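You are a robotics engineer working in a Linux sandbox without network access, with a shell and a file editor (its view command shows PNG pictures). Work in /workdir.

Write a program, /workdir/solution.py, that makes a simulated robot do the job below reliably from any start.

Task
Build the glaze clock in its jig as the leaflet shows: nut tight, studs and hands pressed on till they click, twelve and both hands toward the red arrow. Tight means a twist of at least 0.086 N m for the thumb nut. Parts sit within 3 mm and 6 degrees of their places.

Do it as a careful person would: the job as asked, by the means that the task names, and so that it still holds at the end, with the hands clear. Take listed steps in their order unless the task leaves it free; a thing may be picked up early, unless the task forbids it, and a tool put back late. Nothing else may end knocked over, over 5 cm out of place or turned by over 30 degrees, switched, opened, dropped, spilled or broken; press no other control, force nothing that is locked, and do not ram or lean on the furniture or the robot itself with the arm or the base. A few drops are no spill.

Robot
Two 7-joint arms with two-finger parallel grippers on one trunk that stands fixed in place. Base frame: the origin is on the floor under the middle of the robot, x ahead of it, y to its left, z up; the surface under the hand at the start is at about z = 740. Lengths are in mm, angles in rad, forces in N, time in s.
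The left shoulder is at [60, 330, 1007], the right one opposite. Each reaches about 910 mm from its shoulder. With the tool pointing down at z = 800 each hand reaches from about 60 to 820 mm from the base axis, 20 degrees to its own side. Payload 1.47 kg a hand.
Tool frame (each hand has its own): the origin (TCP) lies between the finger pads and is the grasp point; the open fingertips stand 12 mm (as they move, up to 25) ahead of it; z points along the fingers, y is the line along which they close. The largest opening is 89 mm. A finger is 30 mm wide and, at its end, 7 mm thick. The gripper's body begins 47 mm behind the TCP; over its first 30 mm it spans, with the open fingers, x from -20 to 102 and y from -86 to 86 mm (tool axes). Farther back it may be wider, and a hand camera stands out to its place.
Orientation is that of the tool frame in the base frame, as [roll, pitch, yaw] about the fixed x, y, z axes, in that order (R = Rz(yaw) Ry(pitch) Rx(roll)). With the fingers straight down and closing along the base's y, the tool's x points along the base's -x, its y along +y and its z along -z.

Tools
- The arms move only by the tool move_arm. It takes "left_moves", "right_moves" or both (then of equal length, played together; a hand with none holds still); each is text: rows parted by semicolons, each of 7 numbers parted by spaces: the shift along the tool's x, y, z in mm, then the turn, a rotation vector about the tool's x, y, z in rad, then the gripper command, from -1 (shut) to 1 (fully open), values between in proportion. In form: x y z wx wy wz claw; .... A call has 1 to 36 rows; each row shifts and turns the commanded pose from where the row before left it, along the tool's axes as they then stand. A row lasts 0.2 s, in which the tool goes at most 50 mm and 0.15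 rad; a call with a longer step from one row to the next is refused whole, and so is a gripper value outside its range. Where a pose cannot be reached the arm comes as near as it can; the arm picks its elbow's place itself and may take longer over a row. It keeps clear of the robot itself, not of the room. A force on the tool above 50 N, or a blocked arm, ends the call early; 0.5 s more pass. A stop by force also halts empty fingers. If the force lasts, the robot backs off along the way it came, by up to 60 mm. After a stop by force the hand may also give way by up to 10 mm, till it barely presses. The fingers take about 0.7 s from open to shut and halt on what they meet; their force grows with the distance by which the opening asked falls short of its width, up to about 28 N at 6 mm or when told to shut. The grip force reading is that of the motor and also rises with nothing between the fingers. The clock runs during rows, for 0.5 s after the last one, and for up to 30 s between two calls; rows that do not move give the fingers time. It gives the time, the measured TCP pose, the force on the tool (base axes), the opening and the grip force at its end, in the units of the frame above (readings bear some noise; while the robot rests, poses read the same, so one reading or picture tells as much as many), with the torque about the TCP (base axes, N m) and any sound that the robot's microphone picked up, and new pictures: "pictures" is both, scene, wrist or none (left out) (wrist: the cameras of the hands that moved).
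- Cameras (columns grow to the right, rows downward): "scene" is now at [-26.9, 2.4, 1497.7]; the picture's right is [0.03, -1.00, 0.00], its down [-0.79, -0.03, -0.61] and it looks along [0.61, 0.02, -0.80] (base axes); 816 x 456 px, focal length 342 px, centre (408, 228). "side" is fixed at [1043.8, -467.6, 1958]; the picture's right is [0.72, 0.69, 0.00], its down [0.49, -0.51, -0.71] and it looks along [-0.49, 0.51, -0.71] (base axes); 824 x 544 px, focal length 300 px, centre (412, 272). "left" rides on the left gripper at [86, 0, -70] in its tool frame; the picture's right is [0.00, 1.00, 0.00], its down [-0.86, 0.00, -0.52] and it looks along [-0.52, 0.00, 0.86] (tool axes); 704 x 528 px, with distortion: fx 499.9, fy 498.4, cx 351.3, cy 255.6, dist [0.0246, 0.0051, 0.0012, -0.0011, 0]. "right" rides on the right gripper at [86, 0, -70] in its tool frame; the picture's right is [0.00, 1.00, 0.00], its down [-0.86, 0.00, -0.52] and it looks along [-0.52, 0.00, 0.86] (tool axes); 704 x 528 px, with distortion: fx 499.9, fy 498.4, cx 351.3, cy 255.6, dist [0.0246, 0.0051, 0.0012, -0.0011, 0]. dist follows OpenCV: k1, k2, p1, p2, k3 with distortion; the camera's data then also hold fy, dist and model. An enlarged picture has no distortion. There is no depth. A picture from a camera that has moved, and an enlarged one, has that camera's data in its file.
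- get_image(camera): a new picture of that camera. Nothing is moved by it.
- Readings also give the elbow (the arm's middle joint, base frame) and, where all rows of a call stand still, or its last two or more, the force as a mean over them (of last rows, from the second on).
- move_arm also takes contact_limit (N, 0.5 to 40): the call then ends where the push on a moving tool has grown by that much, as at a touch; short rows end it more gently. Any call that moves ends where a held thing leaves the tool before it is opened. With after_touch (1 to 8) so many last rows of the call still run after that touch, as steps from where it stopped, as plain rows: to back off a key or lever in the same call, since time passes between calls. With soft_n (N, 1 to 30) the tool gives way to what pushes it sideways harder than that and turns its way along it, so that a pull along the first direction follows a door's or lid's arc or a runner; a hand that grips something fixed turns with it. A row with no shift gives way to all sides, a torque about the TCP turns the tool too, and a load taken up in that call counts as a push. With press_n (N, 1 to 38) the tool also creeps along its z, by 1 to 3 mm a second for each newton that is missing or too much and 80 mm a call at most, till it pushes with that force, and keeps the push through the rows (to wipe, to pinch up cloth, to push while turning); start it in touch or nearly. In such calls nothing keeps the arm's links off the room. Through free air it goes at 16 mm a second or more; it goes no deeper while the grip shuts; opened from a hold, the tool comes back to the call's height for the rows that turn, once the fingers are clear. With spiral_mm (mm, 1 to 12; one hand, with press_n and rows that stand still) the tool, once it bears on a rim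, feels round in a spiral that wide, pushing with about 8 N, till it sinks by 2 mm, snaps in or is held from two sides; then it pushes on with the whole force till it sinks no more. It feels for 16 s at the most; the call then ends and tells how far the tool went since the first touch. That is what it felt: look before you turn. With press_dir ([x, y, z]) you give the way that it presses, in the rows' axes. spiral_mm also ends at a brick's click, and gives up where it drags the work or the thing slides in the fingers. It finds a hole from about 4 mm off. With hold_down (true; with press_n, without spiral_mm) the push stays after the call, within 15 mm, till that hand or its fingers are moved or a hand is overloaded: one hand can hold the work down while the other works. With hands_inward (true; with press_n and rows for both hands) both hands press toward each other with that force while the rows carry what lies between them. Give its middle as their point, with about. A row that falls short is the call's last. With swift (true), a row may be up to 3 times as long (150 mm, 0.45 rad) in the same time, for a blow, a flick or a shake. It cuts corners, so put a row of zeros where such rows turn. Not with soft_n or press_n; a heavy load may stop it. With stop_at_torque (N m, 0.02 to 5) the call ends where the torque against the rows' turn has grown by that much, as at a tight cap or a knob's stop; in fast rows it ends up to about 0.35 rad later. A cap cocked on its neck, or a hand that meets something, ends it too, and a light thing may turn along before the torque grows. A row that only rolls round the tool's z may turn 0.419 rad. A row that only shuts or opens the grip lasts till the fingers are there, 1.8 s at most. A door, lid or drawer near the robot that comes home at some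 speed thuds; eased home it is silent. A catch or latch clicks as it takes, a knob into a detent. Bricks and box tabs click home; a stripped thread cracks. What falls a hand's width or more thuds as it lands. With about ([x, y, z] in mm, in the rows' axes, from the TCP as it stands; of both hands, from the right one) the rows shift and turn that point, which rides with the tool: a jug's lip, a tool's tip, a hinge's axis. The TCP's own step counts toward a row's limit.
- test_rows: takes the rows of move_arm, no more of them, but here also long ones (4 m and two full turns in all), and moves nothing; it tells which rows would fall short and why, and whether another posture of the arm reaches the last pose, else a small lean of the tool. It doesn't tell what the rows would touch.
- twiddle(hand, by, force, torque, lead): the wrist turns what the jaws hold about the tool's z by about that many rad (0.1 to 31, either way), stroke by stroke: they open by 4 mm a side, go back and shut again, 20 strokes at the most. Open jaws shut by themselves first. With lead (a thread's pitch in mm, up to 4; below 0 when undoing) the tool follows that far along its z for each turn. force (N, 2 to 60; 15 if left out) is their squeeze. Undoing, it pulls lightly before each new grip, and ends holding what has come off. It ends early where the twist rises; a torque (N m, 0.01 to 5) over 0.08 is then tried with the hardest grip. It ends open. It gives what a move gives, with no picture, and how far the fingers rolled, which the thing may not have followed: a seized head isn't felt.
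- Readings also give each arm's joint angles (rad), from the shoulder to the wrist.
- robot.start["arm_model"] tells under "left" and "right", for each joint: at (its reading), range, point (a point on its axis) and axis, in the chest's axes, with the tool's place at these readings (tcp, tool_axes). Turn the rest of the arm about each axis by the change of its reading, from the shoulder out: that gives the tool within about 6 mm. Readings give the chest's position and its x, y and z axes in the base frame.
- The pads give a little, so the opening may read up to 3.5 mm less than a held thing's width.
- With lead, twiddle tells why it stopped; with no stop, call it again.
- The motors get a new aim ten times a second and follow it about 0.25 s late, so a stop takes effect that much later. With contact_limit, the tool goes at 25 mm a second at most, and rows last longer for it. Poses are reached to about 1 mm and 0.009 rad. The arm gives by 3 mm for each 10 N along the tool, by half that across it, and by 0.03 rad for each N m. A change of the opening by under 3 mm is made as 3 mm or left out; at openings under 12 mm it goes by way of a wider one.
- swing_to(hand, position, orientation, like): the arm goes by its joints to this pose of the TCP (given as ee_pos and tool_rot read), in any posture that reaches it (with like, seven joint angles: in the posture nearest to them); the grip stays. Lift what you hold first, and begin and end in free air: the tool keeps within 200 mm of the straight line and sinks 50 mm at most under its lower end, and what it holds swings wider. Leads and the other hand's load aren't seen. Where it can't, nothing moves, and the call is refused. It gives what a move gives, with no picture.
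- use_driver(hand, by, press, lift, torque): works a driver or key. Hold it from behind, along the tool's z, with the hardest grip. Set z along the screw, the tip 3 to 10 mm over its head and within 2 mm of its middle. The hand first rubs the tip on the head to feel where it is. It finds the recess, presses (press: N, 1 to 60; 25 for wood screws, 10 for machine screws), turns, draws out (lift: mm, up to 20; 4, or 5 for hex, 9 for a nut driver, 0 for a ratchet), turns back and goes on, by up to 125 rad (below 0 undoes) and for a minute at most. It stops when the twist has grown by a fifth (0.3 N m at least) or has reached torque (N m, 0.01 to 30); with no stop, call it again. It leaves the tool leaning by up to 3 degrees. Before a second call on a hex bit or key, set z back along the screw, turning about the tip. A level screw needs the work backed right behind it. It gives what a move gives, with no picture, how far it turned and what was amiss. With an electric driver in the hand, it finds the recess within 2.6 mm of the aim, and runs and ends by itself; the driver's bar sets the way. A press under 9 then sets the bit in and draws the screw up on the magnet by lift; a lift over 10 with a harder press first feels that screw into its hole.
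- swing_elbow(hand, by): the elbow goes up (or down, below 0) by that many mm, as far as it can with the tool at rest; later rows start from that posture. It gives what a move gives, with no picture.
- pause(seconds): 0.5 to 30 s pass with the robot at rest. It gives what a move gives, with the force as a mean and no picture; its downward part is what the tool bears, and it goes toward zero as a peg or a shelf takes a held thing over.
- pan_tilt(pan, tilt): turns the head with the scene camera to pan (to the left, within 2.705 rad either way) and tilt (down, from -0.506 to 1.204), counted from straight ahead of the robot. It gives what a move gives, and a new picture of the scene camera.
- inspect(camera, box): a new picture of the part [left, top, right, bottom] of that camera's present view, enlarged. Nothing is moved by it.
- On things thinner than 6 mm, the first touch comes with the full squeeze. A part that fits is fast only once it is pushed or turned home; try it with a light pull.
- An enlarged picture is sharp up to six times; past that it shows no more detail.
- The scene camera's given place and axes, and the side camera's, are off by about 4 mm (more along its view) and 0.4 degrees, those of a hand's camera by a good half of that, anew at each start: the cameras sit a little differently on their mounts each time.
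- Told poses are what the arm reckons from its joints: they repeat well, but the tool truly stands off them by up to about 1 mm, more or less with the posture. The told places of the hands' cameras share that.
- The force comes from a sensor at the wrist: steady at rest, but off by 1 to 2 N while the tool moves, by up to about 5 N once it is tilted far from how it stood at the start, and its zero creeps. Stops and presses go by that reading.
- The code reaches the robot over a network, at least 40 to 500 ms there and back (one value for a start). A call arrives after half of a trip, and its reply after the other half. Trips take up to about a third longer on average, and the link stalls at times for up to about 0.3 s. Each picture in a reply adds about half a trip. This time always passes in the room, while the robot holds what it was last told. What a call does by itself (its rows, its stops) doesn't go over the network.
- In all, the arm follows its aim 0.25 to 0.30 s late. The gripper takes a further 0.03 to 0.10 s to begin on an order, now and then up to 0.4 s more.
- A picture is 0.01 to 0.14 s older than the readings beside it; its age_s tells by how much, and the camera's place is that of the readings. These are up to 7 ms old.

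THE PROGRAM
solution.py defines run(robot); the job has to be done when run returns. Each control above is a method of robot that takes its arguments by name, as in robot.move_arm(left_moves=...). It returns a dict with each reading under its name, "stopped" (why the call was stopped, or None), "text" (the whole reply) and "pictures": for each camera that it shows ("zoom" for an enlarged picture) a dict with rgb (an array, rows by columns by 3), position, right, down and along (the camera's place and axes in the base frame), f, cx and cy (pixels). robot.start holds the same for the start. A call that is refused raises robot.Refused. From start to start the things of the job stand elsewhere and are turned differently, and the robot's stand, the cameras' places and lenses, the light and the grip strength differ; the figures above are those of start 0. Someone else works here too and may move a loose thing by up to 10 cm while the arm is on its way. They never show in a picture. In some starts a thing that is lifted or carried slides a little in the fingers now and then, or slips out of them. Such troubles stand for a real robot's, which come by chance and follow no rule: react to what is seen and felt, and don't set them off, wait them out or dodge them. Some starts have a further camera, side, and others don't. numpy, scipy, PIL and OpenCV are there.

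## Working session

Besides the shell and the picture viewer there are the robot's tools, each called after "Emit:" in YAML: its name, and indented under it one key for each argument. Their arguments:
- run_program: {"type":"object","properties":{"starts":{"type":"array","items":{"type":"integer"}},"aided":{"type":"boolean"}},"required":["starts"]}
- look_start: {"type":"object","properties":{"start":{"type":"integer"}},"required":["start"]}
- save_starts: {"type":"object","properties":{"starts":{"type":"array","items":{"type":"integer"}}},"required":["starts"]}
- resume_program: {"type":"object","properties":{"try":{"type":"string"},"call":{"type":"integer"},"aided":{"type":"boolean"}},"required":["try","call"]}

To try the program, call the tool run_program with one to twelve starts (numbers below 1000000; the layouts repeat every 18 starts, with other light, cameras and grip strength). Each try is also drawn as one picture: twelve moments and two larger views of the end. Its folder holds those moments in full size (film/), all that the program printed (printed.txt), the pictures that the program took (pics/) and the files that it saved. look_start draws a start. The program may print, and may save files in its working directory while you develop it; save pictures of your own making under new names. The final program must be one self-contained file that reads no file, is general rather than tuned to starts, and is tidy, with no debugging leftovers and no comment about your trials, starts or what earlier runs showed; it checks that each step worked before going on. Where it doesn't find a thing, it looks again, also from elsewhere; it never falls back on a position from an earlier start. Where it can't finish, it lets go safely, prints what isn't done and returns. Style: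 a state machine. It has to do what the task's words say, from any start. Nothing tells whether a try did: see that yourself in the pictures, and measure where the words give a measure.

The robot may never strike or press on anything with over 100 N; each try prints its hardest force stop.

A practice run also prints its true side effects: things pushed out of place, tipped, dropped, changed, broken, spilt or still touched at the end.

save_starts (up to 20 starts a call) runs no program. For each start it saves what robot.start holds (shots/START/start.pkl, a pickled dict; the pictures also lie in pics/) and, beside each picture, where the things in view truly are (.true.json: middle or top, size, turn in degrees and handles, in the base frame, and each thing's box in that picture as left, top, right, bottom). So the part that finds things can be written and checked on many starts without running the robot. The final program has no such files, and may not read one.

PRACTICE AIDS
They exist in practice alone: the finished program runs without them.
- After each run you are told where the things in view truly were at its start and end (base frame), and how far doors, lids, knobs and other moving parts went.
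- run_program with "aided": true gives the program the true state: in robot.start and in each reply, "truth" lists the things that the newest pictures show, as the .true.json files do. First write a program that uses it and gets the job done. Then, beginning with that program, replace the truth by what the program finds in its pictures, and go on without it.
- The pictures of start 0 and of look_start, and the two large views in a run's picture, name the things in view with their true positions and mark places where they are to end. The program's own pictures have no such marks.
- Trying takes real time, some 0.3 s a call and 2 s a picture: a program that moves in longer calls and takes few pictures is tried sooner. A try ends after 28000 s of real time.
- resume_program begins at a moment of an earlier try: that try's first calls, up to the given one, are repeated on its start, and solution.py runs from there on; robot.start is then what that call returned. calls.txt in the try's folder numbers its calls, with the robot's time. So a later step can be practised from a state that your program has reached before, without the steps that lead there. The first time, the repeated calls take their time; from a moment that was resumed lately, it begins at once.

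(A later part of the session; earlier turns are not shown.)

```bash
cd /workdir && cat src/80_job.py
```

```text
# --------------------------------------------------------------------------
# The job, as a state machine
# --------------------------------------------------------------------------

NUT_PITCH = 1.0
NUT_TORQUE = 0.13                 # N m; safely over what counts as tight
SETBACKS_FOR_A_PART = 9
STEPS_FOR_A_PART = 80
TROUBLES = (Setback, ArithmeticError, LookupError, ValueError, cv2.error)   # or a useless picture


class State(Enum):
    PREPARE = auto()
    SURVEY = auto()
    NEXT_PART = auto()
    LOCATE = auto()
    SEARCH = auto()
    TAKE_LARGE_PART = auto()
    TAKE_FITTING = auto()
    TAKE_STUD = auto()
    NUDGE_STUD = auto()
    HAND_OVER = auto()
    SET_ON = auto()
    TURN_FACE = auto()
    TIGHTEN_NUT = auto()
    PRESS_HOME = auto()
    PUSH_HOME = auto()
    CHECK_MOVEMENT = auto()
    CHECK_FACE = auto()
    CHECK_PART = auto()
    INSPECT = auto()
    RECOVER = auto()
    PUT_DOWN = auto()
    FINISH = auto()
    DONE = auto()


@dataclass
class Placing:
    """How a part is put in its place."""
    arm: Arm
    seat: np.ndarray
    stance: np.ndarray = None     # the tool's pose as it let go of the part
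    fast: bool = False            # whether the part has been felt or heard to go home
    retries: int = 1              # how often it may be set on again without a new grip


class Job:
    """Each state has a method of its name, which does one step and gives the state to follow."""

    def __init__(self, robot):
        self.robot = robot
        self.crew = Handlers(robot)
        self.bench = self.crew.bench
        self.placer, self.picker = self.crew.arms
        self.part = None              # the part that is being worked on
        self.searched = False         # whether a search has just turned it up
        self.nudged = False           # whether it has been nudged since a grip was last tried
        self.placing = None           # how it is put in its place, once that has been chosen
        self.placed = {}              # the placings of the parts that have been let go there
        self.first_places = {}        # where the large parts lay when they were first taken
        self.steps, self.setbacks = Counter(), Counter()
        self.trouble, self.astray = "it took too many tries", []

    def run(self):
        state = State.PREPARE
        while state is not State.DONE:
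            self.steps[self.part] += 1
            if self.steps[self.part] == STEPS_FOR_A_PART:
                state = State.RECOVER
            note(f"== {state.name} {self.part.name if self.part else ''}")
            try:
                state = getattr(self, state.name.lower())()
            except TROUBLES as trouble:
                note(f"!! {trouble}" + ("" if isinstance(trouble, Setback) else traceback.format_exc()))
                self.trouble = trouble
                self.setbacks[self.part] += 1
                stuck = self.setbacks[self.part] > SETBACKS_FOR_A_PART + 3
                state = State.PUT_DOWN if stuck else State.RECOVER
        self.report()

    def report(self):
        left = [part.name for part in LEAFLET_ORDER if part not in self.bench.fitted]
        if left:
            print(f"Not fitted: {', '.join(left)}; {self.trouble}.")
        elif self.astray:
            print(f"All parts are on, but not pointing to the arrow: {', '.join(self.astray)}.")
        else:
            print("The clock is built.")

    # Getting to know the bench

    def prepare(self):
        for arm in self.crew.arms:
            arm.calibrate(self.robot.start["pictures"][arm.side])
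        return State.SURVEY

    def survey(self):
        crew, bench = self.crew, self.bench
        for arm in crew.arms:
            arm.swing(lifted(crew.parked(arm), 180))
        views = crew.scene_close_ups()
        plan = Plan(views, *bench.area(), TABLE_Z + 10, 4)
        bench.frames.clear()
        for board in BOARDS:
            frame = board.find(plan, all_yaws(10), ~bench.cover(plan, margin=25))
            if frame is None:
                raise Setback(f"the {board.name} is not in view")
            bench[board] = frame
        bench.take_stock(views)
        told_jig = bench[JIG]
        near = [crew.measure_board(board) for board in reversed(BOARDS)]
        crew.correct(views, told_jig)
        bench.frames = {board: bench[board] for board in BOARDS}
        bench.take_stock(views)
        for view, board in zip(near, reversed(BOARDS)):
            bench.see_studs(view, place(bench[board]), 170)
        self.placer, self.picker = crew.nearest_first(place(bench[JIG]) + 20 * Y)
        return State.NEXT_PART

    def next_part(self):
        """Follows the leaflet, but first lays aside what is in the way of a large part."""
        bench = self.bench
        self.heed_pops()
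        part = next((part for part in LEAFLET_ORDER if part not in bench.fitted), None)
        if part is None:
            return State.INSPECT
        if part is FACE:
            part = next((stud for stud in STUDS if self.in_the_way(stud)), FACE)
        elif part is MOVEMENT and self.in_the_way(FACE):
            part = FACE
        if part is not self.part:
            self.part, self.crew.failed_grips = part, []
        self.placing, self.searched = self.placed.get(part), False
        if self.placing:
            return self.checking()
        if part is NUT and abs(bench.yaw_error(FACE)) > 0.035 and self.steps[NUT] < 12:
            return State.TURN_FACE
        return State.LOCATE

    def heed_pops(self):
        """Where a pop was heard, the parts that had clicked home no longer count as fast."""
        bench = self.bench
        for arm in self.crew.arms:
            for spot, part in product(arm.pops, (*STUDS, *HANDS)):
                covered = part is HOUR_HAND and MINUTE_HAND in self.placed
                if (part in bench.fitted and not covered
                        and flat_distance(spot, place(bench[part])) < 50):
                    self.placed[part].fast = False
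                    bench.fitted.remove(part)
            arm.pops.clear()

    def in_the_way(self, part):
        """Whether the face lies over the jig's pocket, or a stud where the face would cover it."""
        bench = self.bench
        if part not in bench.frames:
            return False
        if part is FACE:
            return flat_distance(place(bench[FACE]), place(bench[JIG])) < RIM_OUTSIDE + 30
        return (self.setbacks[part] < 7 and
                flat_distance(apply(bench[part], STUD_MIDDLE), place(bench[JIG])) < RIM_OUTSIDE + 45)

    def locate(self):
        """Looks closely at the place where the part was last seen."""
        crew, bench, part = self.crew, self.bench, self.part
        if part not in bench.frames:
            return State.SEARCH
        known = bench[part]
        distance = {MOVEMENT: 220, FACE: 270}.get(part, 175)
        by_picker = part in STUDS and flat_distance(place(known), self.picker.chain.shoulder) < 740
        view = crew.look(place(known), distance, [self.picker, self.placer] if by_picker else None,
                         side=(0, 0, 1.3, -1.3)[self.setbacks[part] % 4] * (part in STUDS))
        seen = bench.measure_fitting(view, part, known) if part in FITTINGS else Sighting()
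        if seen.merit < 0.6:
            seen = bench.see(view, part, place(known), 150 if part is FACE else 115)
        expected = seen.merit and flat_distance(place(seen.frame), place(known)) < 25
        trusted = self.searched or expected and self.setbacks[part] < 2
        if seen.merit < ((0.35 if trusted else 0.7) if part in STUDS else 0.5):
            note("not seen " + part.name, view)
            if self.searched:
                raise Setback(f"the {part.name} does not show from near")
            return State.SEARCH
        bench[part] = seen.frame
        note("located " + part.name, view, bench[part], part.outline)
        if part not in STUDS and STUDS[-1] not in bench.fitted:
            bench.see_studs(view, place(bench[part]), 150)
        if part in STUDS:
            return State.TAKE_STUD
        return State.TAKE_FITTING if part in FITTINGS else State.TAKE_LARGE_PART

    def search(self):
        """Looks over the whole table with the hands' cameras, from the last known place outward."""
        crew, bench, part = self.crew, self.bench, self.part
        jig = place(bench[JIG])
        last = place(bench.frames.pop(part)) if part in bench.frames else jig
        shift = 35 * toward(2.4 * self.setbacks[part])
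        points = [at_height(jig + shift + (x, y, 0), TABLE_Z + 40) for x in (-130, 50)
                  for y in range(-400, 401, 200)]
        best = Sighting()
        for point in [last, *sorted(points, key=lambda point: flat_distance(point, last))]:
            try:
                view = crew.look(bench.on_floor(point), 310)
            except OutOfReach:
                continue
            seen = bench.see(view, part, point, 230)
            note(f"search {part.name}", view, seen.frame, part.outline)
            if seen.merit:
                seen.merit -= 0.12 * sum(flat_distance(place(tool), place(seen.frame)) < 25
                                         for tool in crew.failed_grips)
            best = surest([best, seen])
            if best.merit > (0.78 if part in STUDS else 0.6):
                break
        if best.merit < 0.35:
            raise Setback(f"the {part.name} is nowhere to be seen")
        bench[part], self.searched = best.frame, True
        return State.LOCATE

    # Taking the parts

    def take_large_part(self):
        """A face that is taken before its turn goes back to where it first lay."""
        crew, bench, part = self.crew, self.bench, self.part
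        first_place = self.first_places.setdefault(part, bench[part])
        early = part is FACE and MOVEMENT not in bench.fitted
        seat = first_place if early else flat_pose(bench.seat(part), yaw_of(bench[JIG]))
        grips = movement_grips if part is MOVEMENT else face_grips
        grip = crew.best_grip(part, grips([self.placer, self.picker], bench[part], seat))
        crew.take(part, grip)
        if early:
            crew.lay_down(grip.arm, seat @ inverse(grip.arm.load.held), 45, 12)
            return State.NEXT_PART
        self.placing = Placing(grip.arm, seat)
        return State.SET_ON

    def take_fitting(self):
        """A hand that has fallen over is first stood upright."""
        crew, bench, part = self.crew, self.bench, self.part
        frame, seat = bench[part], flat_pose(bench.seat(part), yaw_of(bench[JIG]))
        arms, floor = crew.nearest_first(place(frame)), bench.on_floor(place(frame))[2]
        if toppled(frame):
            grip = crew.best_grip(part, toppled_grips(arms, part, frame, floor))
            crew.take(part, grip)
            crew.lay_aside(grip.arm, self.placer)
            return State.NEXT_PART
        grip = crew.best_grip(part, fitting_grips(arms, part, frame, seat, floor + 0.3))
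        crew.take(part, grip)
        self.placing = Placing(grip.arm, grip.goal @ grip.arm.load.held)
        return State.SET_ON

    def stud_grip(self, stud):
        """By its peg if its turn has come and that can be done, and else by its head."""
        bench, frame = self.bench, self.bench[stud]
        floor = bench.on_floor(place(frame))[2]
        grips = list(head_grips([self.picker, self.placer], frame, floor))
        if stud is self.part and NUT in bench.fitted and abs(frame[2, 2]) < 0.15:
            grips.append(peg_grip(self.picker, frame, floor))
        return self.crew.best_grip(stud, grips)

    def take_stud(self):
        """Takes the stud by its peg, or first lays it or a stud that hems it in somewhere else."""
        crew, bench, stud = self.crew, self.bench, self.part
        grip = self.stud_grip(stud)
        neighbours = [other for other in bench.loose_studs() if other in bench.frames
                      and 0 < flat_distance(place(bench[other]), place(bench[stud])) < 45]
        for other in neighbours:
            room = grip.room if grip else -6
            if room < 0 and (aside := self.stud_grip(other)) and aside.room > room + 2:
                stud, grip = other, aside
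        if not self.nudged and (grip is None or grip.room < 2 and self.setbacks[self.part]):
            return State.NUDGE_STUD
        self.nudged = False
        crew.take(stud, grip)
        if grip.slide:
            grip.arm.load.held = pose((-FINGER_HALF_WIDTH, 0, grip.arm.load.held[2, 3]),
                                      turn(-math.pi / 2 * Y))
            return State.HAND_OVER
        crew.lay_aside(grip.arm, self.picker)
        return State.NEXT_PART

    def nudge_stud(self):
        self.nudged = True
        self.crew.nudge(self.part)
        return State.NEXT_PART

    def stud_stance(self):
        """The stud's seat, and how the placer has to hold it: clear of the rim, and leaning if far."""
        bench, arm = self.bench, self.placer
        hole = bench.seat(self.part)
        outward = heading(hole - place(bench[FACE]))
        ways = []
        for side, pitch in product((1, -1), (0, 0.06, 0.12, 0.2, 0.3)):
            seat = flat_pose(hole, outward + (side < 0) * math.pi)
            tool = fingers_at(hole + max(4.5 - 14 * pitch, 1.8) * Z, yaw_of(seat), 2 * STUD_RADIUS,
                              side * pitch, side * (5 - 12 * pitch))
            if arm.reaches(tool) and arm.reaches(lifted(tool, 50)):
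                cramped = max(12 - self.crew.room(tool, 22, (FACE, *STUDS)), 0)
                ways.append((strain(arm, tool) + cramped + 20 * pitch, seat, inverse(tool) @ seat))
        if not ways:
            raise Setback(f"the hole for the {self.part.name} is out of reach")
        return min(ways, key=lambda way: way[0])[1:]

    def hand_over(self):
        """The picker offers the head, and the placer takes it from behind, crosswise."""
        crew, picker, placer, stud = self.crew, self.picker, self.placer, self.part
        seat, held = self.stud_stance()
        side = placer.sign
        to_peg, picker_z = unit([0, -side, -1]), unit([0, side, -1])
        spot = place(self.bench[JIG]) + (-30, -side * 135, 70)
        offer = pose((0, 0, 0), np.c_[to_peg, np.cross(picker_z, to_peg), picker_z])
        crew.travel(picker, shifted(offer, spot - apply(offer, place(picker.load.held))))
        crew.check_load(picker)
        frame = pose(place(picker.tool @ picker.load.held),
                     np.c_[X, np.cross(-to_peg, X), -to_peg])
        tool = frame @ inverse(held)
        crew.go(placer, shifted(tool, -80 * to_peg), 44)
        placer.move(shifted(tool, -30 * to_peg), step=CAREFUL)
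        view = placer.view()
        fit = fit_outline([view], frame, head_outline, [2, 2, 1, .05, .05, 0], [4, 2, 1, 0.5])
        note("offered " + stud.name, view, fit, head_outline)
        note(f"      offer change {np.round(place(inverse(frame) @ fit.frame), 2)} {np.round(turn_vector((inverse(frame) @ fit.frame)[:3, :3]), 3)}")
        crew.check_load(picker)
        if fit.share > 0.35:
            tool = fit.frame @ inverse(held)
        placer.move(tool @ pose(-15 * Z), step=CAREFUL, opening=28)
        if placer.feel_to(tool) > 3:
            raise Setback(f"the fingers met the {stud.name} too soon")
        placer.grip(SHUT)
        if not placer.holds(2 * STUD_RADIUS):
            raise Setback(f"the {stud.name} was missed in the air")
        picker.load, placer.load = None, Load(stud, held, frame, 2 * STUD_RADIUS)
        picker.grip(16)
        placer.move(placer.aim @ pose(-25 * Z), step=CAREFUL)
        picker.move(picker.aim @ pose(-50 * Z))
        self.placing = Placing(placer, seat)
        return State.SET_ON

    # Putting a part in its place, and making it fast

    def set_on(self):
        """Holds the part over its place, measures both, and feels it down."""
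        crew, bench, part, placing = self.crew, self.bench, self.part, self.placing
        arm, height = placing.arm, bench.first_touch(part)
        spare = arm.load.margin if part in (MOVEMENT, FACE) else 12
        view = crew.show_load(arm, placing.seat, height + spare)
        if part is MOVEMENT:
            crew.measure_jig(view)
        elif part is not FACE:
            crew.measure_face(view, bench.fitted)
        placing.seat = pose(bench.seat(part), placing.seat[:3, :3])
        arm.clicked = False
        crew.lower(arm, placing.seat, height + (8 if part is FACE else 3))
        if part in (*STUDS, *HANDS):
            return State.PRESS_HOME
        if part is NUT:
            arm.press(4)
        self.leave_on_seat(fast=part is not NUT)
        return State.TIGHTEN_NUT if part is NUT else self.checking()

    def leave_on_seat(self, fast):
        """Between studs the fingers open only just enough to come free."""
        placing = self.placed[self.part] = self.placing
        placing.stance, placing.fast = placing.arm.aim, fast
        self.crew.let_go(placing.arm, 3.2 if self.part in STUDS else 12.0)

    def turn_face(self):
        """Turns the loose face on the shaft by its rim, till its twelve points to the arrow."""
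        crew, bench = self.crew, self.bench
        seat = flat_pose(place(bench[FACE]), yaw_of(bench[JIG]))
        grip = crew.best_grip(FACE, face_grips([self.placer, self.picker], bench[FACE], seat))
        tool, arm = crew.shut_on(FACE, grip), grip.arm
        arm.feel_to(pose(place(bench[FACE]), seat[:3, :3]) @ inverse(bench[FACE]) @ tool)
        arm.grip(grip.opening)
        arm.back_off(45 * Z)
        crew.measure_face(crew.look(place(seat), 200, [arm]), bench.fitted)
        return State.NEXT_PART

    def tighten_nut(self):
        """Runs the nut down, two turns at a time, till the twist tells that it is tight."""
        crew, placing = self.crew, self.placing
        middle = place(placing.seat)
        ways = [(arm, fingers_at(middle + 3 * Z, arm.facing(middle), 2 * NUT.radius))
                for arm in (placing.arm, crew.other(placing.arm))]
        arm, tool = next((way for way in ways if way[0].reaches(way[1], 30)), ways[0])
        placing.arm, placing.stance = arm, tool
        crew.travel(arm, lifted(tool, 35), 2 * NUT.radius + 10)
        for _ in range(7):
            if arm.feel_to(pose(place(tool), arm.aim[:3, :3])) > 3:
                raise Setback("the fingers met something beside the nut")
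            reply = arm.call("twiddle", hand=arm.side, by=2 * math.tau, force=15, torque=NUT_TORQUE,
                             lead=NUT_PITCH)
            arm.aim, arm.opening = arm.tool, arm.width
            if "rose to the torque" in reply["text"]:
                placing.fast = True
                arm.back_off(45 * Z)
                return State.CHECK_PART
        raise Setback("the nut does not come tight")

    def press_home(self):
        """Presses the held part in, no harder than it takes to make it click."""
        arm = self.placing.arm
        arm.press_till_click((12, 17, 22))
        note(f"      seat miss {np.round(place(arm.tool @ arm.load.held) - place(self.placing.seat), 2)}")
        self.leave_on_seat(fast=arm.clicked)
        return State.CHECK_PART

    def push_home(self):
        """Pushes on top of a part with the fingertips; on the hour hand they straddle the pin."""
        part, placing = self.part, self.placing
        top = place(placing.seat) + (STUD_TOP if part in STUDS else part.height) * Z
        opening = 6.0 if part is HOUR_HAND else SHUT
        arm, tool = self.placer, min((fingers_at(top, yaw_of(placing.stance) + flip, opening)
                                      for flip in (0, math.pi)),
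                                     key=lambda tool: strain(self.placer, tool))
        if not arm.reaches(lifted(tool, 30)):
            arm, rotation = placing.arm, placing.stance[:3, :3]
            tool = pose(top - tip_ahead(opening) * rotation[:, 2], rotation)
        self.crew.travel(arm, lifted(tool, 30), opening)
        arm.move(lifted(tool, 12), step=CAREFUL)
        arm.clicked = False
        arm.feel_to(lifted(tool, -2), 3)
        note(f"      top at {arm.tool[2, 3] - tool[2, 3]:.1f}")
        arm.press_till_click((20, 26, 32))
        note(f"      top at {arm.tool[2, 3] - tool[2, 3]:.1f}")
        placing.fast = arm.clicked or abs(arm.tool[2, 3] - tool[2, 3]) < 1.5
        arm.back_off(45 * Z)
        return State.CHECK_PART

    # Checking

    def checking(self):
        return {MOVEMENT: State.CHECK_MOVEMENT, FACE: State.CHECK_FACE}.get(self.part,
                                                                            State.CHECK_PART)

    def accept(self, frame):
        self.bench[self.part] = frame
        self.bench.fitted.append(self.part)
        return State.NEXT_PART

    def reject(self):
        """From here on the part counts as a loose one again."""
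        del self.placed[self.part]
        return Setback(f"the {self.part.name} does not sit in its place")

    def check_movement(self):
        crew, arm, seat = self.crew, self.placing.arm, self.placing.seat
        views = [crew.look_aslant(arm, place(seat), roll) for roll in (0.5, -1.0)]
        fit = fit_outline(views, seat, MOVEMENT.outline, [2, 2, 3, 0, 0, .05], [4, 2, 1, 0.5])
        note("seated movement", views[0], fit, MOVEMENT.outline)
        note(f"      off {np.round(place(inverse(seat) @ fit.frame), 2)} {yaw_of(inverse(seat) @ fit.frame):.3f}")
        if fit.share < 0.55 or not lies_near(fit.frame, seat, 3.8, 0.07):
            raise self.reject()
        for view in views:
            self.bench.see_studs(view, place(seat), 150)
        return self.accept(pose(at_height(place(fit.frame), seat[2, 3]), fit.frame[:3, :3]))

    def check_face(self):
        """It has to lie level in its place, with the shaft standing through it."""
        crew, arm, seat = self.crew, self.placing.arm, self.placing.seat
        views = [crew.look(place(seat), 200, [arm]), crew.look_aslant(arm, place(seat), 0)]
        fit = fit_outline(views, seat, FACE.outline, [2, 2, 4, .05, .05, .05], [5, 3, 2, 1, 0.5])
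        note("seated face", views[1], fit, FACE.outline)
        note(f"      off {np.round(place(inverse(seat) @ fit.frame), 2)} {np.round(turn_vector((inverse(seat) @ fit.frame)[:3, :3]), 3)} shaft {fit_shaft(views[1], upright(fit.frame), 0).share:.2f}")
        if fit.share < 0.55 or not lies_near(fit.frame, seat, 3.5, 0.06):
            raise self.reject()
        if fit_shaft(views[1], upright(fit.frame), 0).share < 0.35:
            self.bench.fitted.remove(MOVEMENT)
            raise self.reject()
        return self.accept(upright(fit.frame))

    def check_part(self):
        """Looks whether the part sits on its seat, and goes on only if it is fast there."""
        crew, bench, part, placing = self.crew, self.bench, self.part, self.placing
        crew.travel(placing.arm, lifted(placing.stance, 50), 50)
        view = placing.arm.view()
        bench[part] = placing.seat
        crew.measure_face(view, [*bench.fitted, part])
        seat = placing.seat = pose(bench.seat(part), placing.seat[:3, :3])
        fit = part.fit_seated(view, seat)
        note("check " + part.name, view, fit, part.outline)
        note(f"      sits {np.round(place(fit.frame) - place(seat), 2)} {yaw_of(inverse(seat) @ fit.frame):.3f}")
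        shown, proud = fit.share > 0.45, fit.frame[2, 3] - seat[2, 3]
        if placing.fast and not (shown and proud > (2.5 if part in (WASHER, NUT) else part.caught)):
            return self.accept(pose(place(seat), fit.frame[:3, :3]) if shown else seat)
        placing.fast = False
        if shown and part is not WASHER and proud < part.caught + 1:
            return State.TIGHTEN_NUT if part is NUT else State.PUSH_HOME
        bench[part] = fit.frame if shown else seat
        raise self.reject()

    def inspect(self):
        """A last look at the whole clock."""
        crew, bench = self.crew, self.bench
        view = crew.look(place(bench[FACE]), 220, [self.placer, self.picker])
        note("final", view)
        crew.measure_face(view, bench.fitted)
        self.astray = [part.name for part in (FACE, *HANDS) if abs(bench.yaw_error(part)) > 0.1]
        note(f"      yaw {[round(bench.yaw_error(part), 3) for part in (FACE, *HANDS)]}")
        return State.FINISH

    # When a step has not worked

    def recover(self):
        """Brings the hands clear; what they still hold is tried again, or else put down."""
        crew, bench = self.crew, self.bench
        for arm in (self.placer, self.picker):
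            arm.aim = arm.tool
            if arm.load and arm.empty:
                below = bench.on_floor(place(arm.aim @ arm.load.held))
                bench[arm.load.part], arm.load = pose(below), None
            if not arm.load and arm.opening == SHUT and not arm.empty:
                arm.grip(arm.width + 8)
            if arm.aim[2, 3] < TRAVEL_HEIGHT + 60:
                handing_over = abs(arm.aim[2, 1]) > 0.6
                arm.back_off(40 * (-arm.aim[:3, 2] if handing_over else Z))
        for arm in (self.placer, self.picker):
            if arm.twisted and not arm.load and not crew.other(arm).load:
                crew.park(arm)
        given_up = (self.setbacks[self.part] > SETBACKS_FOR_A_PART
                    or self.steps[self.part] >= STEPS_FOR_A_PART)
        if self.placing and self.placing.arm.load and self.placing.retries and not given_up:
            self.placing.retries -= 1
            return State.SET_ON
        for arm in (self.placer, self.picker):
            if arm.load and arm.load.part in STUDS:
                crew.lay_aside(arm, self.picker)
            elif arm.load and arm.load.part in HANDS and (arm.load.askew or toppled(arm.load.source)):
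                crew.lay_aside(arm, self.placer)
            elif arm.load:
                crew.lay_down(arm, arm.load.source @ inverse(arm.load.held), 45, 12)
        if given_up:
            return State.FINISH
        return State.SURVEY if self.part is None else State.NEXT_PART

    def put_down(self):
        """The last resort: what a hand still holds is felt straight down, and left where it touches."""
        for arm in self.crew.arms:
            with suppress(*TROUBLES):
                arm.aim = arm.tool
                down = arm.between(arm.aim, lifted(arm.aim, TABLE_Z - arm.aim[2, 3]), FEELING)
                if arm.load and arm.play(down, contact_limit=3)["stopped"]:
                    self.crew.let_go(arm, 12)
        return State.DONE

    def finish(self):
        for arm in self.crew.arms:
            self.crew.park(arm)
        return State.DONE


def run(robot):
    Job(robot).run()
```

```bash
cd /workdir && cat src/50_bench.py src/70_crew.py; cat dev/x_hands.py dev/ed.py dev/sum.py
```

```text
# --------------------------------------------------------------------------
# What lies where on the bench
# --------------------------------------------------------------------------

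WORK_LOW, WORK_HIGH = np.array([-228.0, -530.0]), np.array([230.0, 530.0])   # from the jig
LEAFLET_HEIGHT = 268.0


class Leaflets:
    """The tall cards behind the work, by the ground that they cover or hide."""

    def __init__(self, plan, taken):
        free = cv2.morphologyEx(np.uint8((plan.layer("table") > 0.5) | taken), cv2.MORPH_OPEN,
                                np.ones((5, 5), np.uint8))
        _, labels, stats, _ = cv2.connectedComponentsWithStats(free)
        table = labels == 1 + stats[1:, cv2.CC_STAT_AREA].argmax()
        beyond = np.cumsum(table[::-1], axis=0)[::-1] == 0
        beyond[:len(beyond) // 2] = False
        beyond = cv2.morphologyEx(np.uint8(beyond), cv2.MORPH_OPEN, np.ones((1, 19), np.uint8))
        self.plan = plan
        self.depth = plan.cell * (cv2.distanceTransform(beyond, cv2.DIST_L2, 5)
                                  - cv2.distanceTransform(1 - beyond, cv2.DIST_L2, 5))

    def distance(self, points):
        """They stand on thin feet and lean, so a thing may come a little way over their edges."""
        height = points[..., 2] - TABLE_Z
        over = np.minimum.reduce([6 * np.maximum(height - 1.5, 0), 11 + 0.3 * height,
                                  36 + 0.4 * np.abs(height - LEAFLET_HEIGHT)])
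        points = points - np.minimum(over, 60)[..., None] * X
        outside = np.maximum(points[..., 0] - self.plan.points[-1, 0, 0], 0)
        return -self.depth[self.plan.index(points)] - outside


class Bench:
    """The last known frame of every thing that no hand holds, and the room that they leave."""

    def __init__(self):
        self.frames = {}
        self.fitted = []
        self.leaflets = None
        self.shaft = np.zeros(3)          # where it comes through the dial, in the face's frame

    def __getitem__(self, thing):
        return self.frames[thing]

    def __setitem__(self, thing, frame):
        self.frames[thing] = frame

    def solids_of(self, things):
        return [solid for thing in things for solid in thing.solids(self[thing])]

    def solids(self, without=()):
        return self.solids_of(thing for thing in self.frames if thing not in without)

    def loose_studs(self):
        return [stud for stud in STUDS if stud not in self.fitted]

    def area(self):
        return self[JIG][:2, 3] + WORK_LOW, self[JIG][:2, 3] + WORK_HIGH

    def clearance(self, points, without=()):
        """The distance of each point from the nearest thing, the table itself aside."""
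        room = np.full(points.shape[:-1], 60.0)
        flat = points.reshape(-1, 3)
        low, high = flat.min(0), flat.max(0)
        for solid in self.solids(without):
            outside = np.maximum(np.maximum(low - place(solid.frame), place(solid.frame) - high), 0)
            if np.linalg.norm(outside) < math.hypot(solid.half_x, solid.half_y) + 80:
                room = np.minimum(room, solid.distance(points))
        return room if self.leaflets is None else np.minimum(room, self.leaflets.distance(points))

    def cover(self, plan, without=(), above=TABLE_Z, margin=1.0):
        """The cells of a plan that things higher than that stand on or hide."""
        taken = np.zeros(plan.seen.shape, bool)
        for solid in self.solids(without):
            hull = solid.hull(margin)
            if hull[:, 2].max() > above + 1:
                taken |= plan.covered(hull)
        return taken

    def floors(self):
        """What a loose part may lie on: the table (None), a board or the dial."""
        return [None] + [thing for thing in (*BOARDS, FACE) if thing in self.frames]

    def floor_height(self, floor):
        return TABLE_Z if floor is None else self[floor][2, 3]

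    def floor_under(self, point):
        under = [floor for floor in self.floors()[1:] if self.floor_height(floor) < point[2] and
                 floor.solids(self[floor])[0].distance(at_height(point, self[floor][2, 3] - 3)) < 0]
        return max(under, key=self.floor_height, default=None)

    def on_floor(self, point):
        return at_height(point, self.floor_height(self.floor_under(point + Z)))

    def seat(self, part):
        """Where a part belongs."""
        if part is MOVEMENT:
            return place(self[JIG])
        if part is FACE:
            return place(self[MOVEMENT]) + (CASE_HEIGHT + DIAL_THICKNESS) * Z
        return apply(self[FACE], part.hole if part in STUDS else self.shaft + part.seat * Z)

    def first_touch(self, part):
        """How high over its seat a part may first meet something on its way down."""
        if part is MOVEMENT:
            return POCKET_DEPTH
        if part in STUDS:
            return PEG_LENGTH + 1
        return self[MOVEMENT][2, 3] + PIN_TOP - self.seat(part)[2] + DIAL_THICKNESS * (part is FACE)

    def yaw_error(self, part):
        return wrap(yaw_of(self[part]) - yaw_of(self[JIG]))

    def within(self, plan, floor):
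        """The cells of a plan that lie over that floor."""
        if floor is not None:
            level = at_height(plan.points, self.floor_height(floor) - 3)
            return floor.solids(self[floor])[0].distance(level) < 0
        low, high = self.area()
        return (np.all((plan.points[..., :2] > low) & (plan.points[..., :2] < high), -1)
                & (self.leaflets.distance(at_height(plan.points, TABLE_Z)) > -18))

    def ground(self, plan, floor, part):
        """The cells of a plan where that floor lies open to view, but for loose studs and a part."""
        hidden = self.cover(plan, (part, floor, *self.loose_studs()), self.floor_height(floor))
        return self.within(plan, floor) & ~hidden

    def spot_studs(self, views, low, high, floor):
        plan = Plan(views, low, high, self.floor_height(floor) + STUD_RADIUS, 1.5)
        possible = plan.disc_mean(plan.seen, 13) > 0.9
        if floor is None:
            possible &= plan.disc_mean(plan.layer("table"), 24) > 0.12
            possible &= self.leaflets.distance(plan.points) > 0
        return spot_studs(plan, self.loose_studs(), self.ground(plan, floor, None), possible)

    def take_stock(self, views):
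        """Notes roughly where the loose parts lie, from far pictures."""
        for fitting, y in zip(FITTINGS, POST_YS):
            self[fitting] = self[TRAY] @ pose((POST_X, y, POST_HEIGHT))
        self.map_leaflets(views)
        for part in (FACE, MOVEMENT):
            frame = part.spot(views, *self.area(), TABLE_Z,
                              lambda plan: self.ground(plan, None, part))
            if frame is not None:
                self[part] = frame
                self.map_leaflets(views)
        for stud, spot, merit in self.spot_studs(views, *self.area(), None):
            note(f"stud {stud.name} {np.round(spot)} {merit:.2f}")
            if merit > 0.5:
                self[stud] = pose(spot - STUD_MIDDLE)

    def map_leaflets(self, views):
        plan = Plan(views, *self.area(), TABLE_Z + 1, 2)
        self.leaflets = Leaflets(plan, self.cover(plan, STUDS))

    def see_studs(self, view, centre, half, floor=None, wanted=None):
        """Notes the loose studs that a near picture shows, but gives the sighting of a wanted one."""
        sighting = Sighting()
        for stud, spot, merit in self.spot_studs([view], centre[:2] - half, centre[:2] + half, floor):
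            known = stud in self.frames
            expected = known and flat_distance(spot, place(self[stud])) < 25
            if stud is not wanted and floor is not None:
                continue
            if merit > (0.35 if expected or stud is wanted else 0.85 if known else 0.7):
                frame, score = stud.fit(view, spot, self.floor_height(floor))
                note(f"      saw {stud.name} {np.round(place(frame), 1)} axis {np.round(frame[:3, 2], 2)} merit {merit:.2f} score {score:.2f}")
                if score > 0.9 and stud is wanted:
                    sighting = Sighting(frame, merit + min(score - 1.1, 0.4) / 2)
                elif score > 0.9:
                    self[stud] = frame
        return sighting

    def measure_fitting(self, view, part, frame):
        """Over the tray it counts as sitting on a post, unless it clearly lies lower."""
        seen = part.measure(view, frame)
        if self.floor_under(place(frame) + Z) is not TRAY or toppled(frame):
            return seen
        on_post = part.measure(view, pose(view.slide(place(frame), self[TRAY][2, 3] + POST_HEIGHT),
                                          frame[:3, :3]))
        return on_post if on_post.merit > seen.merit - 0.15 else seen

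    def see_on(self, floor, view, part, centre, half):
        if part in STUDS:
            return self.see_studs(view, centre, half, floor, part)
        frame = part.spot([view], centre[:2] - half, centre[:2] + half, self.floor_height(floor),
                          lambda plan: self.ground(plan, floor, part))
        return Sighting() if frame is None else self.measure_fitting(view, part, frame)

    def see(self, view, part, centre, half):
        """The best sighting of a loose part in a near picture, on the table or else on a thing."""
        if part is FACE:
            return FACE.see(view)
        if part is MOVEMENT:
            frame = part.spot([view], centre[:2] - half, centre[:2] + half, TABLE_Z,
                              lambda plan: self.within(plan, None))
            return Sighting() if frame is None else part.measure(view, frame)
        best = self.see_on(None, view, part, centre, half)
        for floor in self.floors()[1:]:
            if best.merit < 0.5 and floor.solids(self[floor])[0].distance(centre) < half:
                best = surest([best, self.see_on(floor, view, part, centre, half)])
        return best

# --------------------------------------------------------------------------
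# Both arms at the bench: getting about, and looking
# --------------------------------------------------------------------------

TRAVEL_HEIGHT = TABLE_Z + 82


def scene_tiles(view, low, high, columns, rows):
    """Boxes of the scene picture that together show this part of the table."""
    boxes = []
    for x0, x1 in zip(*[np.linspace(low[0], high[0], rows + 1)[i:] for i in (0, 1)]):
        corners = view.project([(x, y, TABLE_Z + up) for x in (x0, x1) for y in (low[1], high[1])
                                for up in (0, 20)])
        (left, top), (right, bottom) = np.clip([corners.min(0), corners.max(0)], 0, view.size)
        edges = np.linspace(left, right, columns + 1)
        for first, last in zip(edges, edges[1:]):
            width = max(last - first + 6, (bottom - top + 4) * view.size[0] / view.size[1])
            half = np.minimum(width * view.size / view.size[0], view.size) / 2
            middle = np.clip([(first + last) / 2, (top + bottom) / 2], half, view.size - half)
            boxes.append([int(value) for value in (*(middle - half), *(middle + half))])
    return boxes


class Crew:
    """The two arms and the head, with what they know of the bench."""

    def __init__(self, robot):
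        readings = dict(robot.start)
        self.arms = [Arm(robot, readings, side) for side in ("left", "right")]
        self.bench = Bench()
        self.failed_grips = []
        self.barred_spots = []        # where a part could not be laid down

    def other(self, arm):
        return self.arms[1 - self.arms.index(arm)]

    def nearest_first(self, point):
        return sorted(self.arms, key=lambda arm: flat_distance(point, arm.chain.shoulder))

    @staticmethod
    def parked(arm, roll=0.0):
        return pose(arm.parking, pointing_down(arm.facing(arm.parking) + roll))

    def route(self, arm, target, opening):
        """A low way to a pose on which the hand and its load keep clear of things."""
        points = hand_points(max(arm.width, opening), fine=False)
        if arm.load:
            load = arm.load.points()
            points = np.concatenate([points, load, load - arm.load.margin * arm.aim[2, :3]])
        best = None
        for back, height in product((0, 50, 110), TRAVEL_HEIGHT + np.arange(0, 132, 16)):
            ends = [pose((end[0, 3] - back, end[1, 3], max(end[2, 3], height)), end[:3, :3])
                    for end in (arm.aim, target)]
            swept = np.array([apply(step, points)
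                              for step in [ends[0]] + arm.between(*ends, CAREFUL)])
            room = min(self.bench.clearance(swept).min(), swept[..., 2].min() - TABLE_Z)
            if best is None or room > best[0] + 1:
                best = room, [shifted(ends[0], back * X), *ends, shifted(ends[1], back * X)]
            if room > 10:
                break
        stops = [arm.aim]
        for stop in best[1] + [target]:
            if not np.allclose(stop, stops[-1], atol=1e-3):
                stops.append(stop)
        return stops[1:] or [target]

    def go(self, arm, target, opening=None):
        """Near the leaflets the elbow is raised first, which keeps the wrist away from them."""
        opening = arm.opening if opening is None else opening
        stops, step = self.route(arm, target, opening), arm.load.step if arm.load else FAST
        leaflets = self.bench.leaflets
        if leaflets and leaflets.distance(at_height(place(target), TABLE_Z)) < 150:
            high = stops[:-1] if len(stops) > 1 and target[2, 3] < TRAVEL_HEIGHT else stops
            arm.move(*high, step=step, opening=opening)
            stops = stops[len(high):]
            if arm.elbow_aside > 70:
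                arm.raise_elbow()
        if stops:
            arm.move(*stops, step=step, opening=opening)

    def park(self, arm):
        if flat_distance(place(arm.aim), arm.parking) > 20:
            self.go(arm, self.parked(arm, arm.posture(arm.aim)[1] * arm.flipped))
        if arm.twisted and not arm.load:
            arm.swing(self.parked(arm))

    def travel(self, arm, target, opening=None):
        """Goes to a pose, once the other arm is out of the way."""
        self.park(self.other(arm))
        if arm.flipped and not arm.load and angle_between(arm.aim[:3, 2], -Z) < 0.4:
            self.park(arm)
        self.go(arm, target, opening)

    def lookouts(self, arm, point, distance, margin, side):
        """Tool poses from which the camera looks down on a point, the best first."""
        points = hand_points(FULL_OPENING, fine=False)
        ways = product((0.33, 0.15, 0.55, 0.0), (0, 0.6, -0.6, 1.3, -1.3, 2.4, -2.4))
        best_pitch = 0.0 if side else 0.33
        for pitch, roll in sorted(ways, key=lambda way: 3 * abs(way[0] - best_pitch) + abs(way[1] - side)):
            rotation = pointing_down(arm.facing(point) + roll, pitch)
            sight = rotation @ NOMINAL_MOUNT[:3, :3] @ unit([0, -0.1, 1])
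            target = pose(point - distance * sight - rotation @ place(NOMINAL_MOUNT), rotation)
            line_of_sight = point - np.arange(30.0, 70.0, 10.0)[:, None] * sight
            if (self.bench.clearance(apply(target, points)).min() > 10 and arm.reaches(target)
                    and self.bench.clearance(line_of_sight, (MOVEMENT,)).min() > margin):
                yield target

    def look(self, point, distance, arms=None, side=0.0, calibrating=False):
        """A picture of that point from the first of these hands that can take one.

        With side, the camera goes that far round the point and looks aslant.
        """
        for margin, further, arm in product((7, -99), (1.0, 1.4), arms or self.nearest_first(point)):
            for target in self.lookouts(arm, point, further * distance, margin, side):
                self.travel(arm, target, FULL_OPENING)
                return arm.view(calibrating)
        raise OutOfReach(f"no camera can be brought over {np.round(point)}")

    def look_aslant(self, arm, point, roll):
        """A picture from an upright hand over that point, which shows the shaft from the side."""
        self.travel(arm, pose(point + 125 * Z, pointing_down(arm.facing(point) + arm.sign * roll)),
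                    FULL_OPENING)
        return arm.view()

    def scene_view(self, box=None):
        if box is None:
            picture = self.arms[0].call("get_image", camera="scene")["pictures"]["scene"]
        else:
            picture = self.arms[0].call("inspect", camera="scene", box=box)["pictures"]["zoom"]
        view = View(picture, gain=table_gain(picture))
        for arm in self.arms:
            view.hide(apply(arm.tool, hand_points(arm.width, fine=False)))
        return view

    def scene_close_ups(self):
        """Finds the jig, and takes enlarged pictures of the table round it."""
        overview = self.scene_view()
        if overview.gain is None:
            raise Setback("the table is not in view")
        jig = JIG.find(Plan([overview], (200, -700), (1000, 700), TABLE_Z + 12, 5), all_yaws(15))
        if jig is None:
            raise Setback("the jig is not in view")
        self.bench[JIG] = jig
        views = [self.scene_view(box) for box in scene_tiles(overview, *self.bench.area(), 3, 2)]
        gain = np.median([view.gain for view in [overview, *views] if view.gain is not None], 0)
        for view in views:
            view.gain = gain
        return views

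    def measure_board(self, board):
        known = self.bench[board]
        view = self.look(place(known), 130 + 1.4 * max(board.half_x, board.half_y), calibrating=True)
        frame, _ = Plan.around([view], place(known), 160, 2).match(board.template(),
                                                                   [yaw_of(known)], 3)
        fit = fit_outline([view], frame, board.outline, [6, 6, 0, 0, 0, .03], [6, 3, 1.5, 0.8], 0.5)
        note("board", view, fit, board.outline)
        if fit.share < 0.4:
            raise Setback(f"the {board.name} could not be measured")
        self.bench[board] = fit.frame
        return view

    def correct(self, views, told_jig):
        """Moves the scene camera's pictures so that they agree with the measured boards."""
        def outline(eye):
            parts = []
            for board in BOARDS:
                frame = inverse(self.bench[JIG]) @ self.bench[board]
                points, directions = board.outline(apply(inverse(frame), eye))
                parts.append((apply(frame, points), directions @ frame[:3, :3].T))
            return joined(parts)

        fit = fit_outline(views, told_jig, outline, [6, 6, 6, .007, .007, .007], [6, 4, 2, 1], 0.6)
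        for view in views:
            view.camera = self.bench[JIG] @ inverse(fit.frame) @ view.camera

    def measure_jig(self, view):
        fit = fit_outline([view], self.bench[JIG], JIG.outline, [2, 2, 0, 0, 0, 0], [4, 2, 1, 0.5], 0.5)
        note(f"      jig change {np.round(place(fit.frame) - place(self.bench[JIG]), 2)} share {fit.share:.2f}/{fit.seen}")
        if fit.share > 0.6:
            self.bench[JIG] = fit.frame

    def measure_face(self, view, mounted):
        """Notes where the face with these parts on it and the shaft are, as this camera has them."""
        bench = self.bench
        on_shaft = [part for part in mounted if part in FITTINGS]
        view = view.less(bench.solids_of(part for part in mounted if part in STUDS))
        dial = view.less(bench.solids_of(on_shaft))
        for turned in (0, 0.08, -0.08, 0.16, -0.16, 0.24, -0.24):
            fit = fit_outline([dial], bench[FACE] @ flat_pose((0, 0, 0), turned), FACE.outline,
                              [2, 2, 1, 0, 0, .04], [4, 2, 1, 0.5])
            if fit.share > 0.45:
                break
        else:
            raise Setback("the face does not show where it should")
        note(f"      face shift {np.round(place(fit.frame) - place(bench[FACE]), 2)} share {fit.share:.2f}/{fit.seen} yaw {wrap(yaw_of(fit.frame) - yaw_of(bench[JIG])):.3f}")
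        bench[FACE] = fit.frame
        if HOUR_HAND not in mounted:
            shaft = fit_shaft(view, fit.frame @ pose(bench.shaft),
                              max((part.seat + part.height for part in on_shaft), default=0))
            note(f"      shaft {np.round(place(inverse(fit.frame) @ shaft.frame), 2)} share {shaft.share:.2f}/{shaft.seen}")
            if shaft.share > 0.7 and shaft.seen > 30:
                bench.shaft = place(inverse(fit.frame) @ shaft.frame)


import random
SETBACKS_FOR_A_PART, STEPS_FOR_A_PART = 9, 60
def _x_next(self):
    if not hasattr(self, "todo"):
        self.rng = rng = random.Random(int(self.robot.start["pictures"]["scene"]["rgb"].sum()))
        self.todo = [(h, k) for h in rng.sample(HANDS, 2) for k in ("droop", "side", "drop", "back")]
        self.kind = None
    if self.kind is None:
        if not self.todo: return State.FINISH
        self.part, self.kind = self.todo.pop(0)
        self.steps.clear(); self.setbacks.clear(); self.crew.failed_grips = []
        self.armed = True
    self.placing, self.searched = None, False
    return State.LOCATE
_take = Job.take_fitting
def _x_take(self):
    if not (self.armed and self.kind == "droop"):
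        return _take(self)
    self.armed = False
    crew, part, rng = self.crew, self.part, self.rng
    frame = self.bench[part]; arm = crew.nearest_first(place(frame))[0]
    s, p = rng.uniform(0.5, 0.85), rng.choice((0, rng.uniform(-0.8, 0.8)))
    p *= s > 0.7
    note(f"!! ## droop {part.name} {s:.2f} spin {p:.2f}")
    good = fingers_at(place(frame) + 1.5 * Z, yaw_of(frame), 13)
    hub = apply(frame, (part.height / 2 + 1) * Z)
    R = pointing_down(yaw_of(frame) + p, s)
    tool = pose(hub - R @ (0, 0, tip_ahead(13) - 3), R)
    crew.travel(arm, lifted(tool, 40), 22); arm.feel_to(tool); arm.grip(SHUT)
    arm.move(lifted(tool, 40)); self.bench.frames.pop(part)
    arm.move(lifted(good, 90))
    arm.load = Load(part, inverse(good) @ frame, frame, 13)
    self.placing = Placing(arm, frame)
    return State.SET_ON
def _x_set_on(self):
    crew, part, arm, rng = self.crew, self.part, self.placing.arm, self.rng
    seat = flat_pose(place(self.bench[JIG]) + 42 * Z, yaw_of(self.placing.seat) if self.armed is None else yaw_of(self.bench[JIG]))
    crew.show_load(arm, seat, 20)
    if not self.armed:
        note(f"!! ## OK {part.name} after {self.kind}; steps {self.steps[part]}")
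        crew.lay_aside(arm, self.placer); self.kind = None
        return State.NEXT_PART
    self.armed = False
    spot = crew.free_spots(place(arm.load.source), arm)[rng.randrange(20)]
    tool = fingers_at(at_height(spot, TABLE_Z + rng.uniform(30, 70)), arm.facing(spot) + rng.uniform(-1, 1), 13)
    if self.kind == "side":
        tool = fingers_at(at_height(spot, TABLE_Z + 35), arm.facing(spot) + rng.uniform(-1, 1), 13) @ pose(25 * Z) @ pose((0, 0, 0), turn(rng.choice((-1, 1)) * 0.85 * X)) @ pose(-25 * Z)
    if self.kind == "back":
        tool = fingers_at(at_height(spot, TABLE_Z + 70), arm.facing(spot) + rng.uniform(-1, 1), 13, 1.2)
    if not arm.reaches(tool):
        tool = fingers_at(at_height(spot, TABLE_Z + 70), arm.facing(spot), 13, 0.6)
    crew.travel(arm, tool)
    note(f"!! ## {self.kind} {part.name} at {np.round(spot)}")
    arm.grip(60); arm.grip(SHUT)
    raise Setback("dropped on purpose")
Job.next_part, Job.take_fitting, Job.set_on = _x_next, _x_take, _x_set_on
def sub(path, old, new, count=1):
    s=open(path).read()
    assert s.count(old)>=1, (path, old)
    assert count!=1 or s.count(old)==1, (path, old, s.count(old))
    open(path,'w').write(s.replace(old,new))
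def between(path, start, end, new):
    s=open(path).read()
    i=s.index(start); j=s.index(end,i+1) if end else len(s)
    open(path,'w').write(s[:i]+new+s[j:])
A='src/60_arm.py'; C='src/70_crew.py'; H='src/75_handling.py'; J='src/80_job.py'; P='src/40_parts.py'; B='src/50_bench.py'
"""Short digest of run logs: python dev/sum.py 009"""
import sys, glob, re
for d in sorted(glob.glob(f'/workdir/runs/{sys.argv[1]}_*')):
    L=open(d+'/log.txt').read().split('\n'); state=''; out=[]; t=''
    states=[l for l in L if l.startswith('== ')]
    for i,l in enumerate(L):
        if l.startswith('== '): state=l[3:]
        m=re.match(r'\s+(\d+\.\d) [lr] ',l)
        if m: t=m.group(1)
        if l.startswith('!!'): out.append(f'  L{i+1} t{t} {state}: {l[3:110]}')
        if l.startswith('== ') and l.split()[1] in ('SEARCH','PUSH_HOME','TURN_FACE'): out.append(f'  L{i+1} t{t} {state}')
        if 'Traceback' in l or 'Error' in l: out.append(f'  L{i+1} {l[:150]}')
        if 'heard' in l and 'snap' not in l: out.append(f'  L{i+1} t{t} {state}: {l[l.index("heard"):][:60]}')
        if 'left the' in l and not l.startswith('!!'): out.append(f'  L{i+1} t{t} {state}: {l[-90:]}')
    yaws=[float(l.split()[-1]) for l in L if 'face shift' in l]
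    rubs=sum("'press_n': 5" in l for l in L)
    fin=[l.strip()[4:] for l in L if l.strip().startswith('yaw ')]
    print(d[14:], f't={t} shifts={sum("TAKE_STUD" in s for s in states)-sum("HAND_OVER" in s for s in states)} rubs={rubs} faceyaw={yaws[:1]}..{yaws[-1:]} hands={fin}')
    print('\n'.join(out[:int(sys.argv[2]) if len(sys.argv)>2 else 14])) if out else None
```

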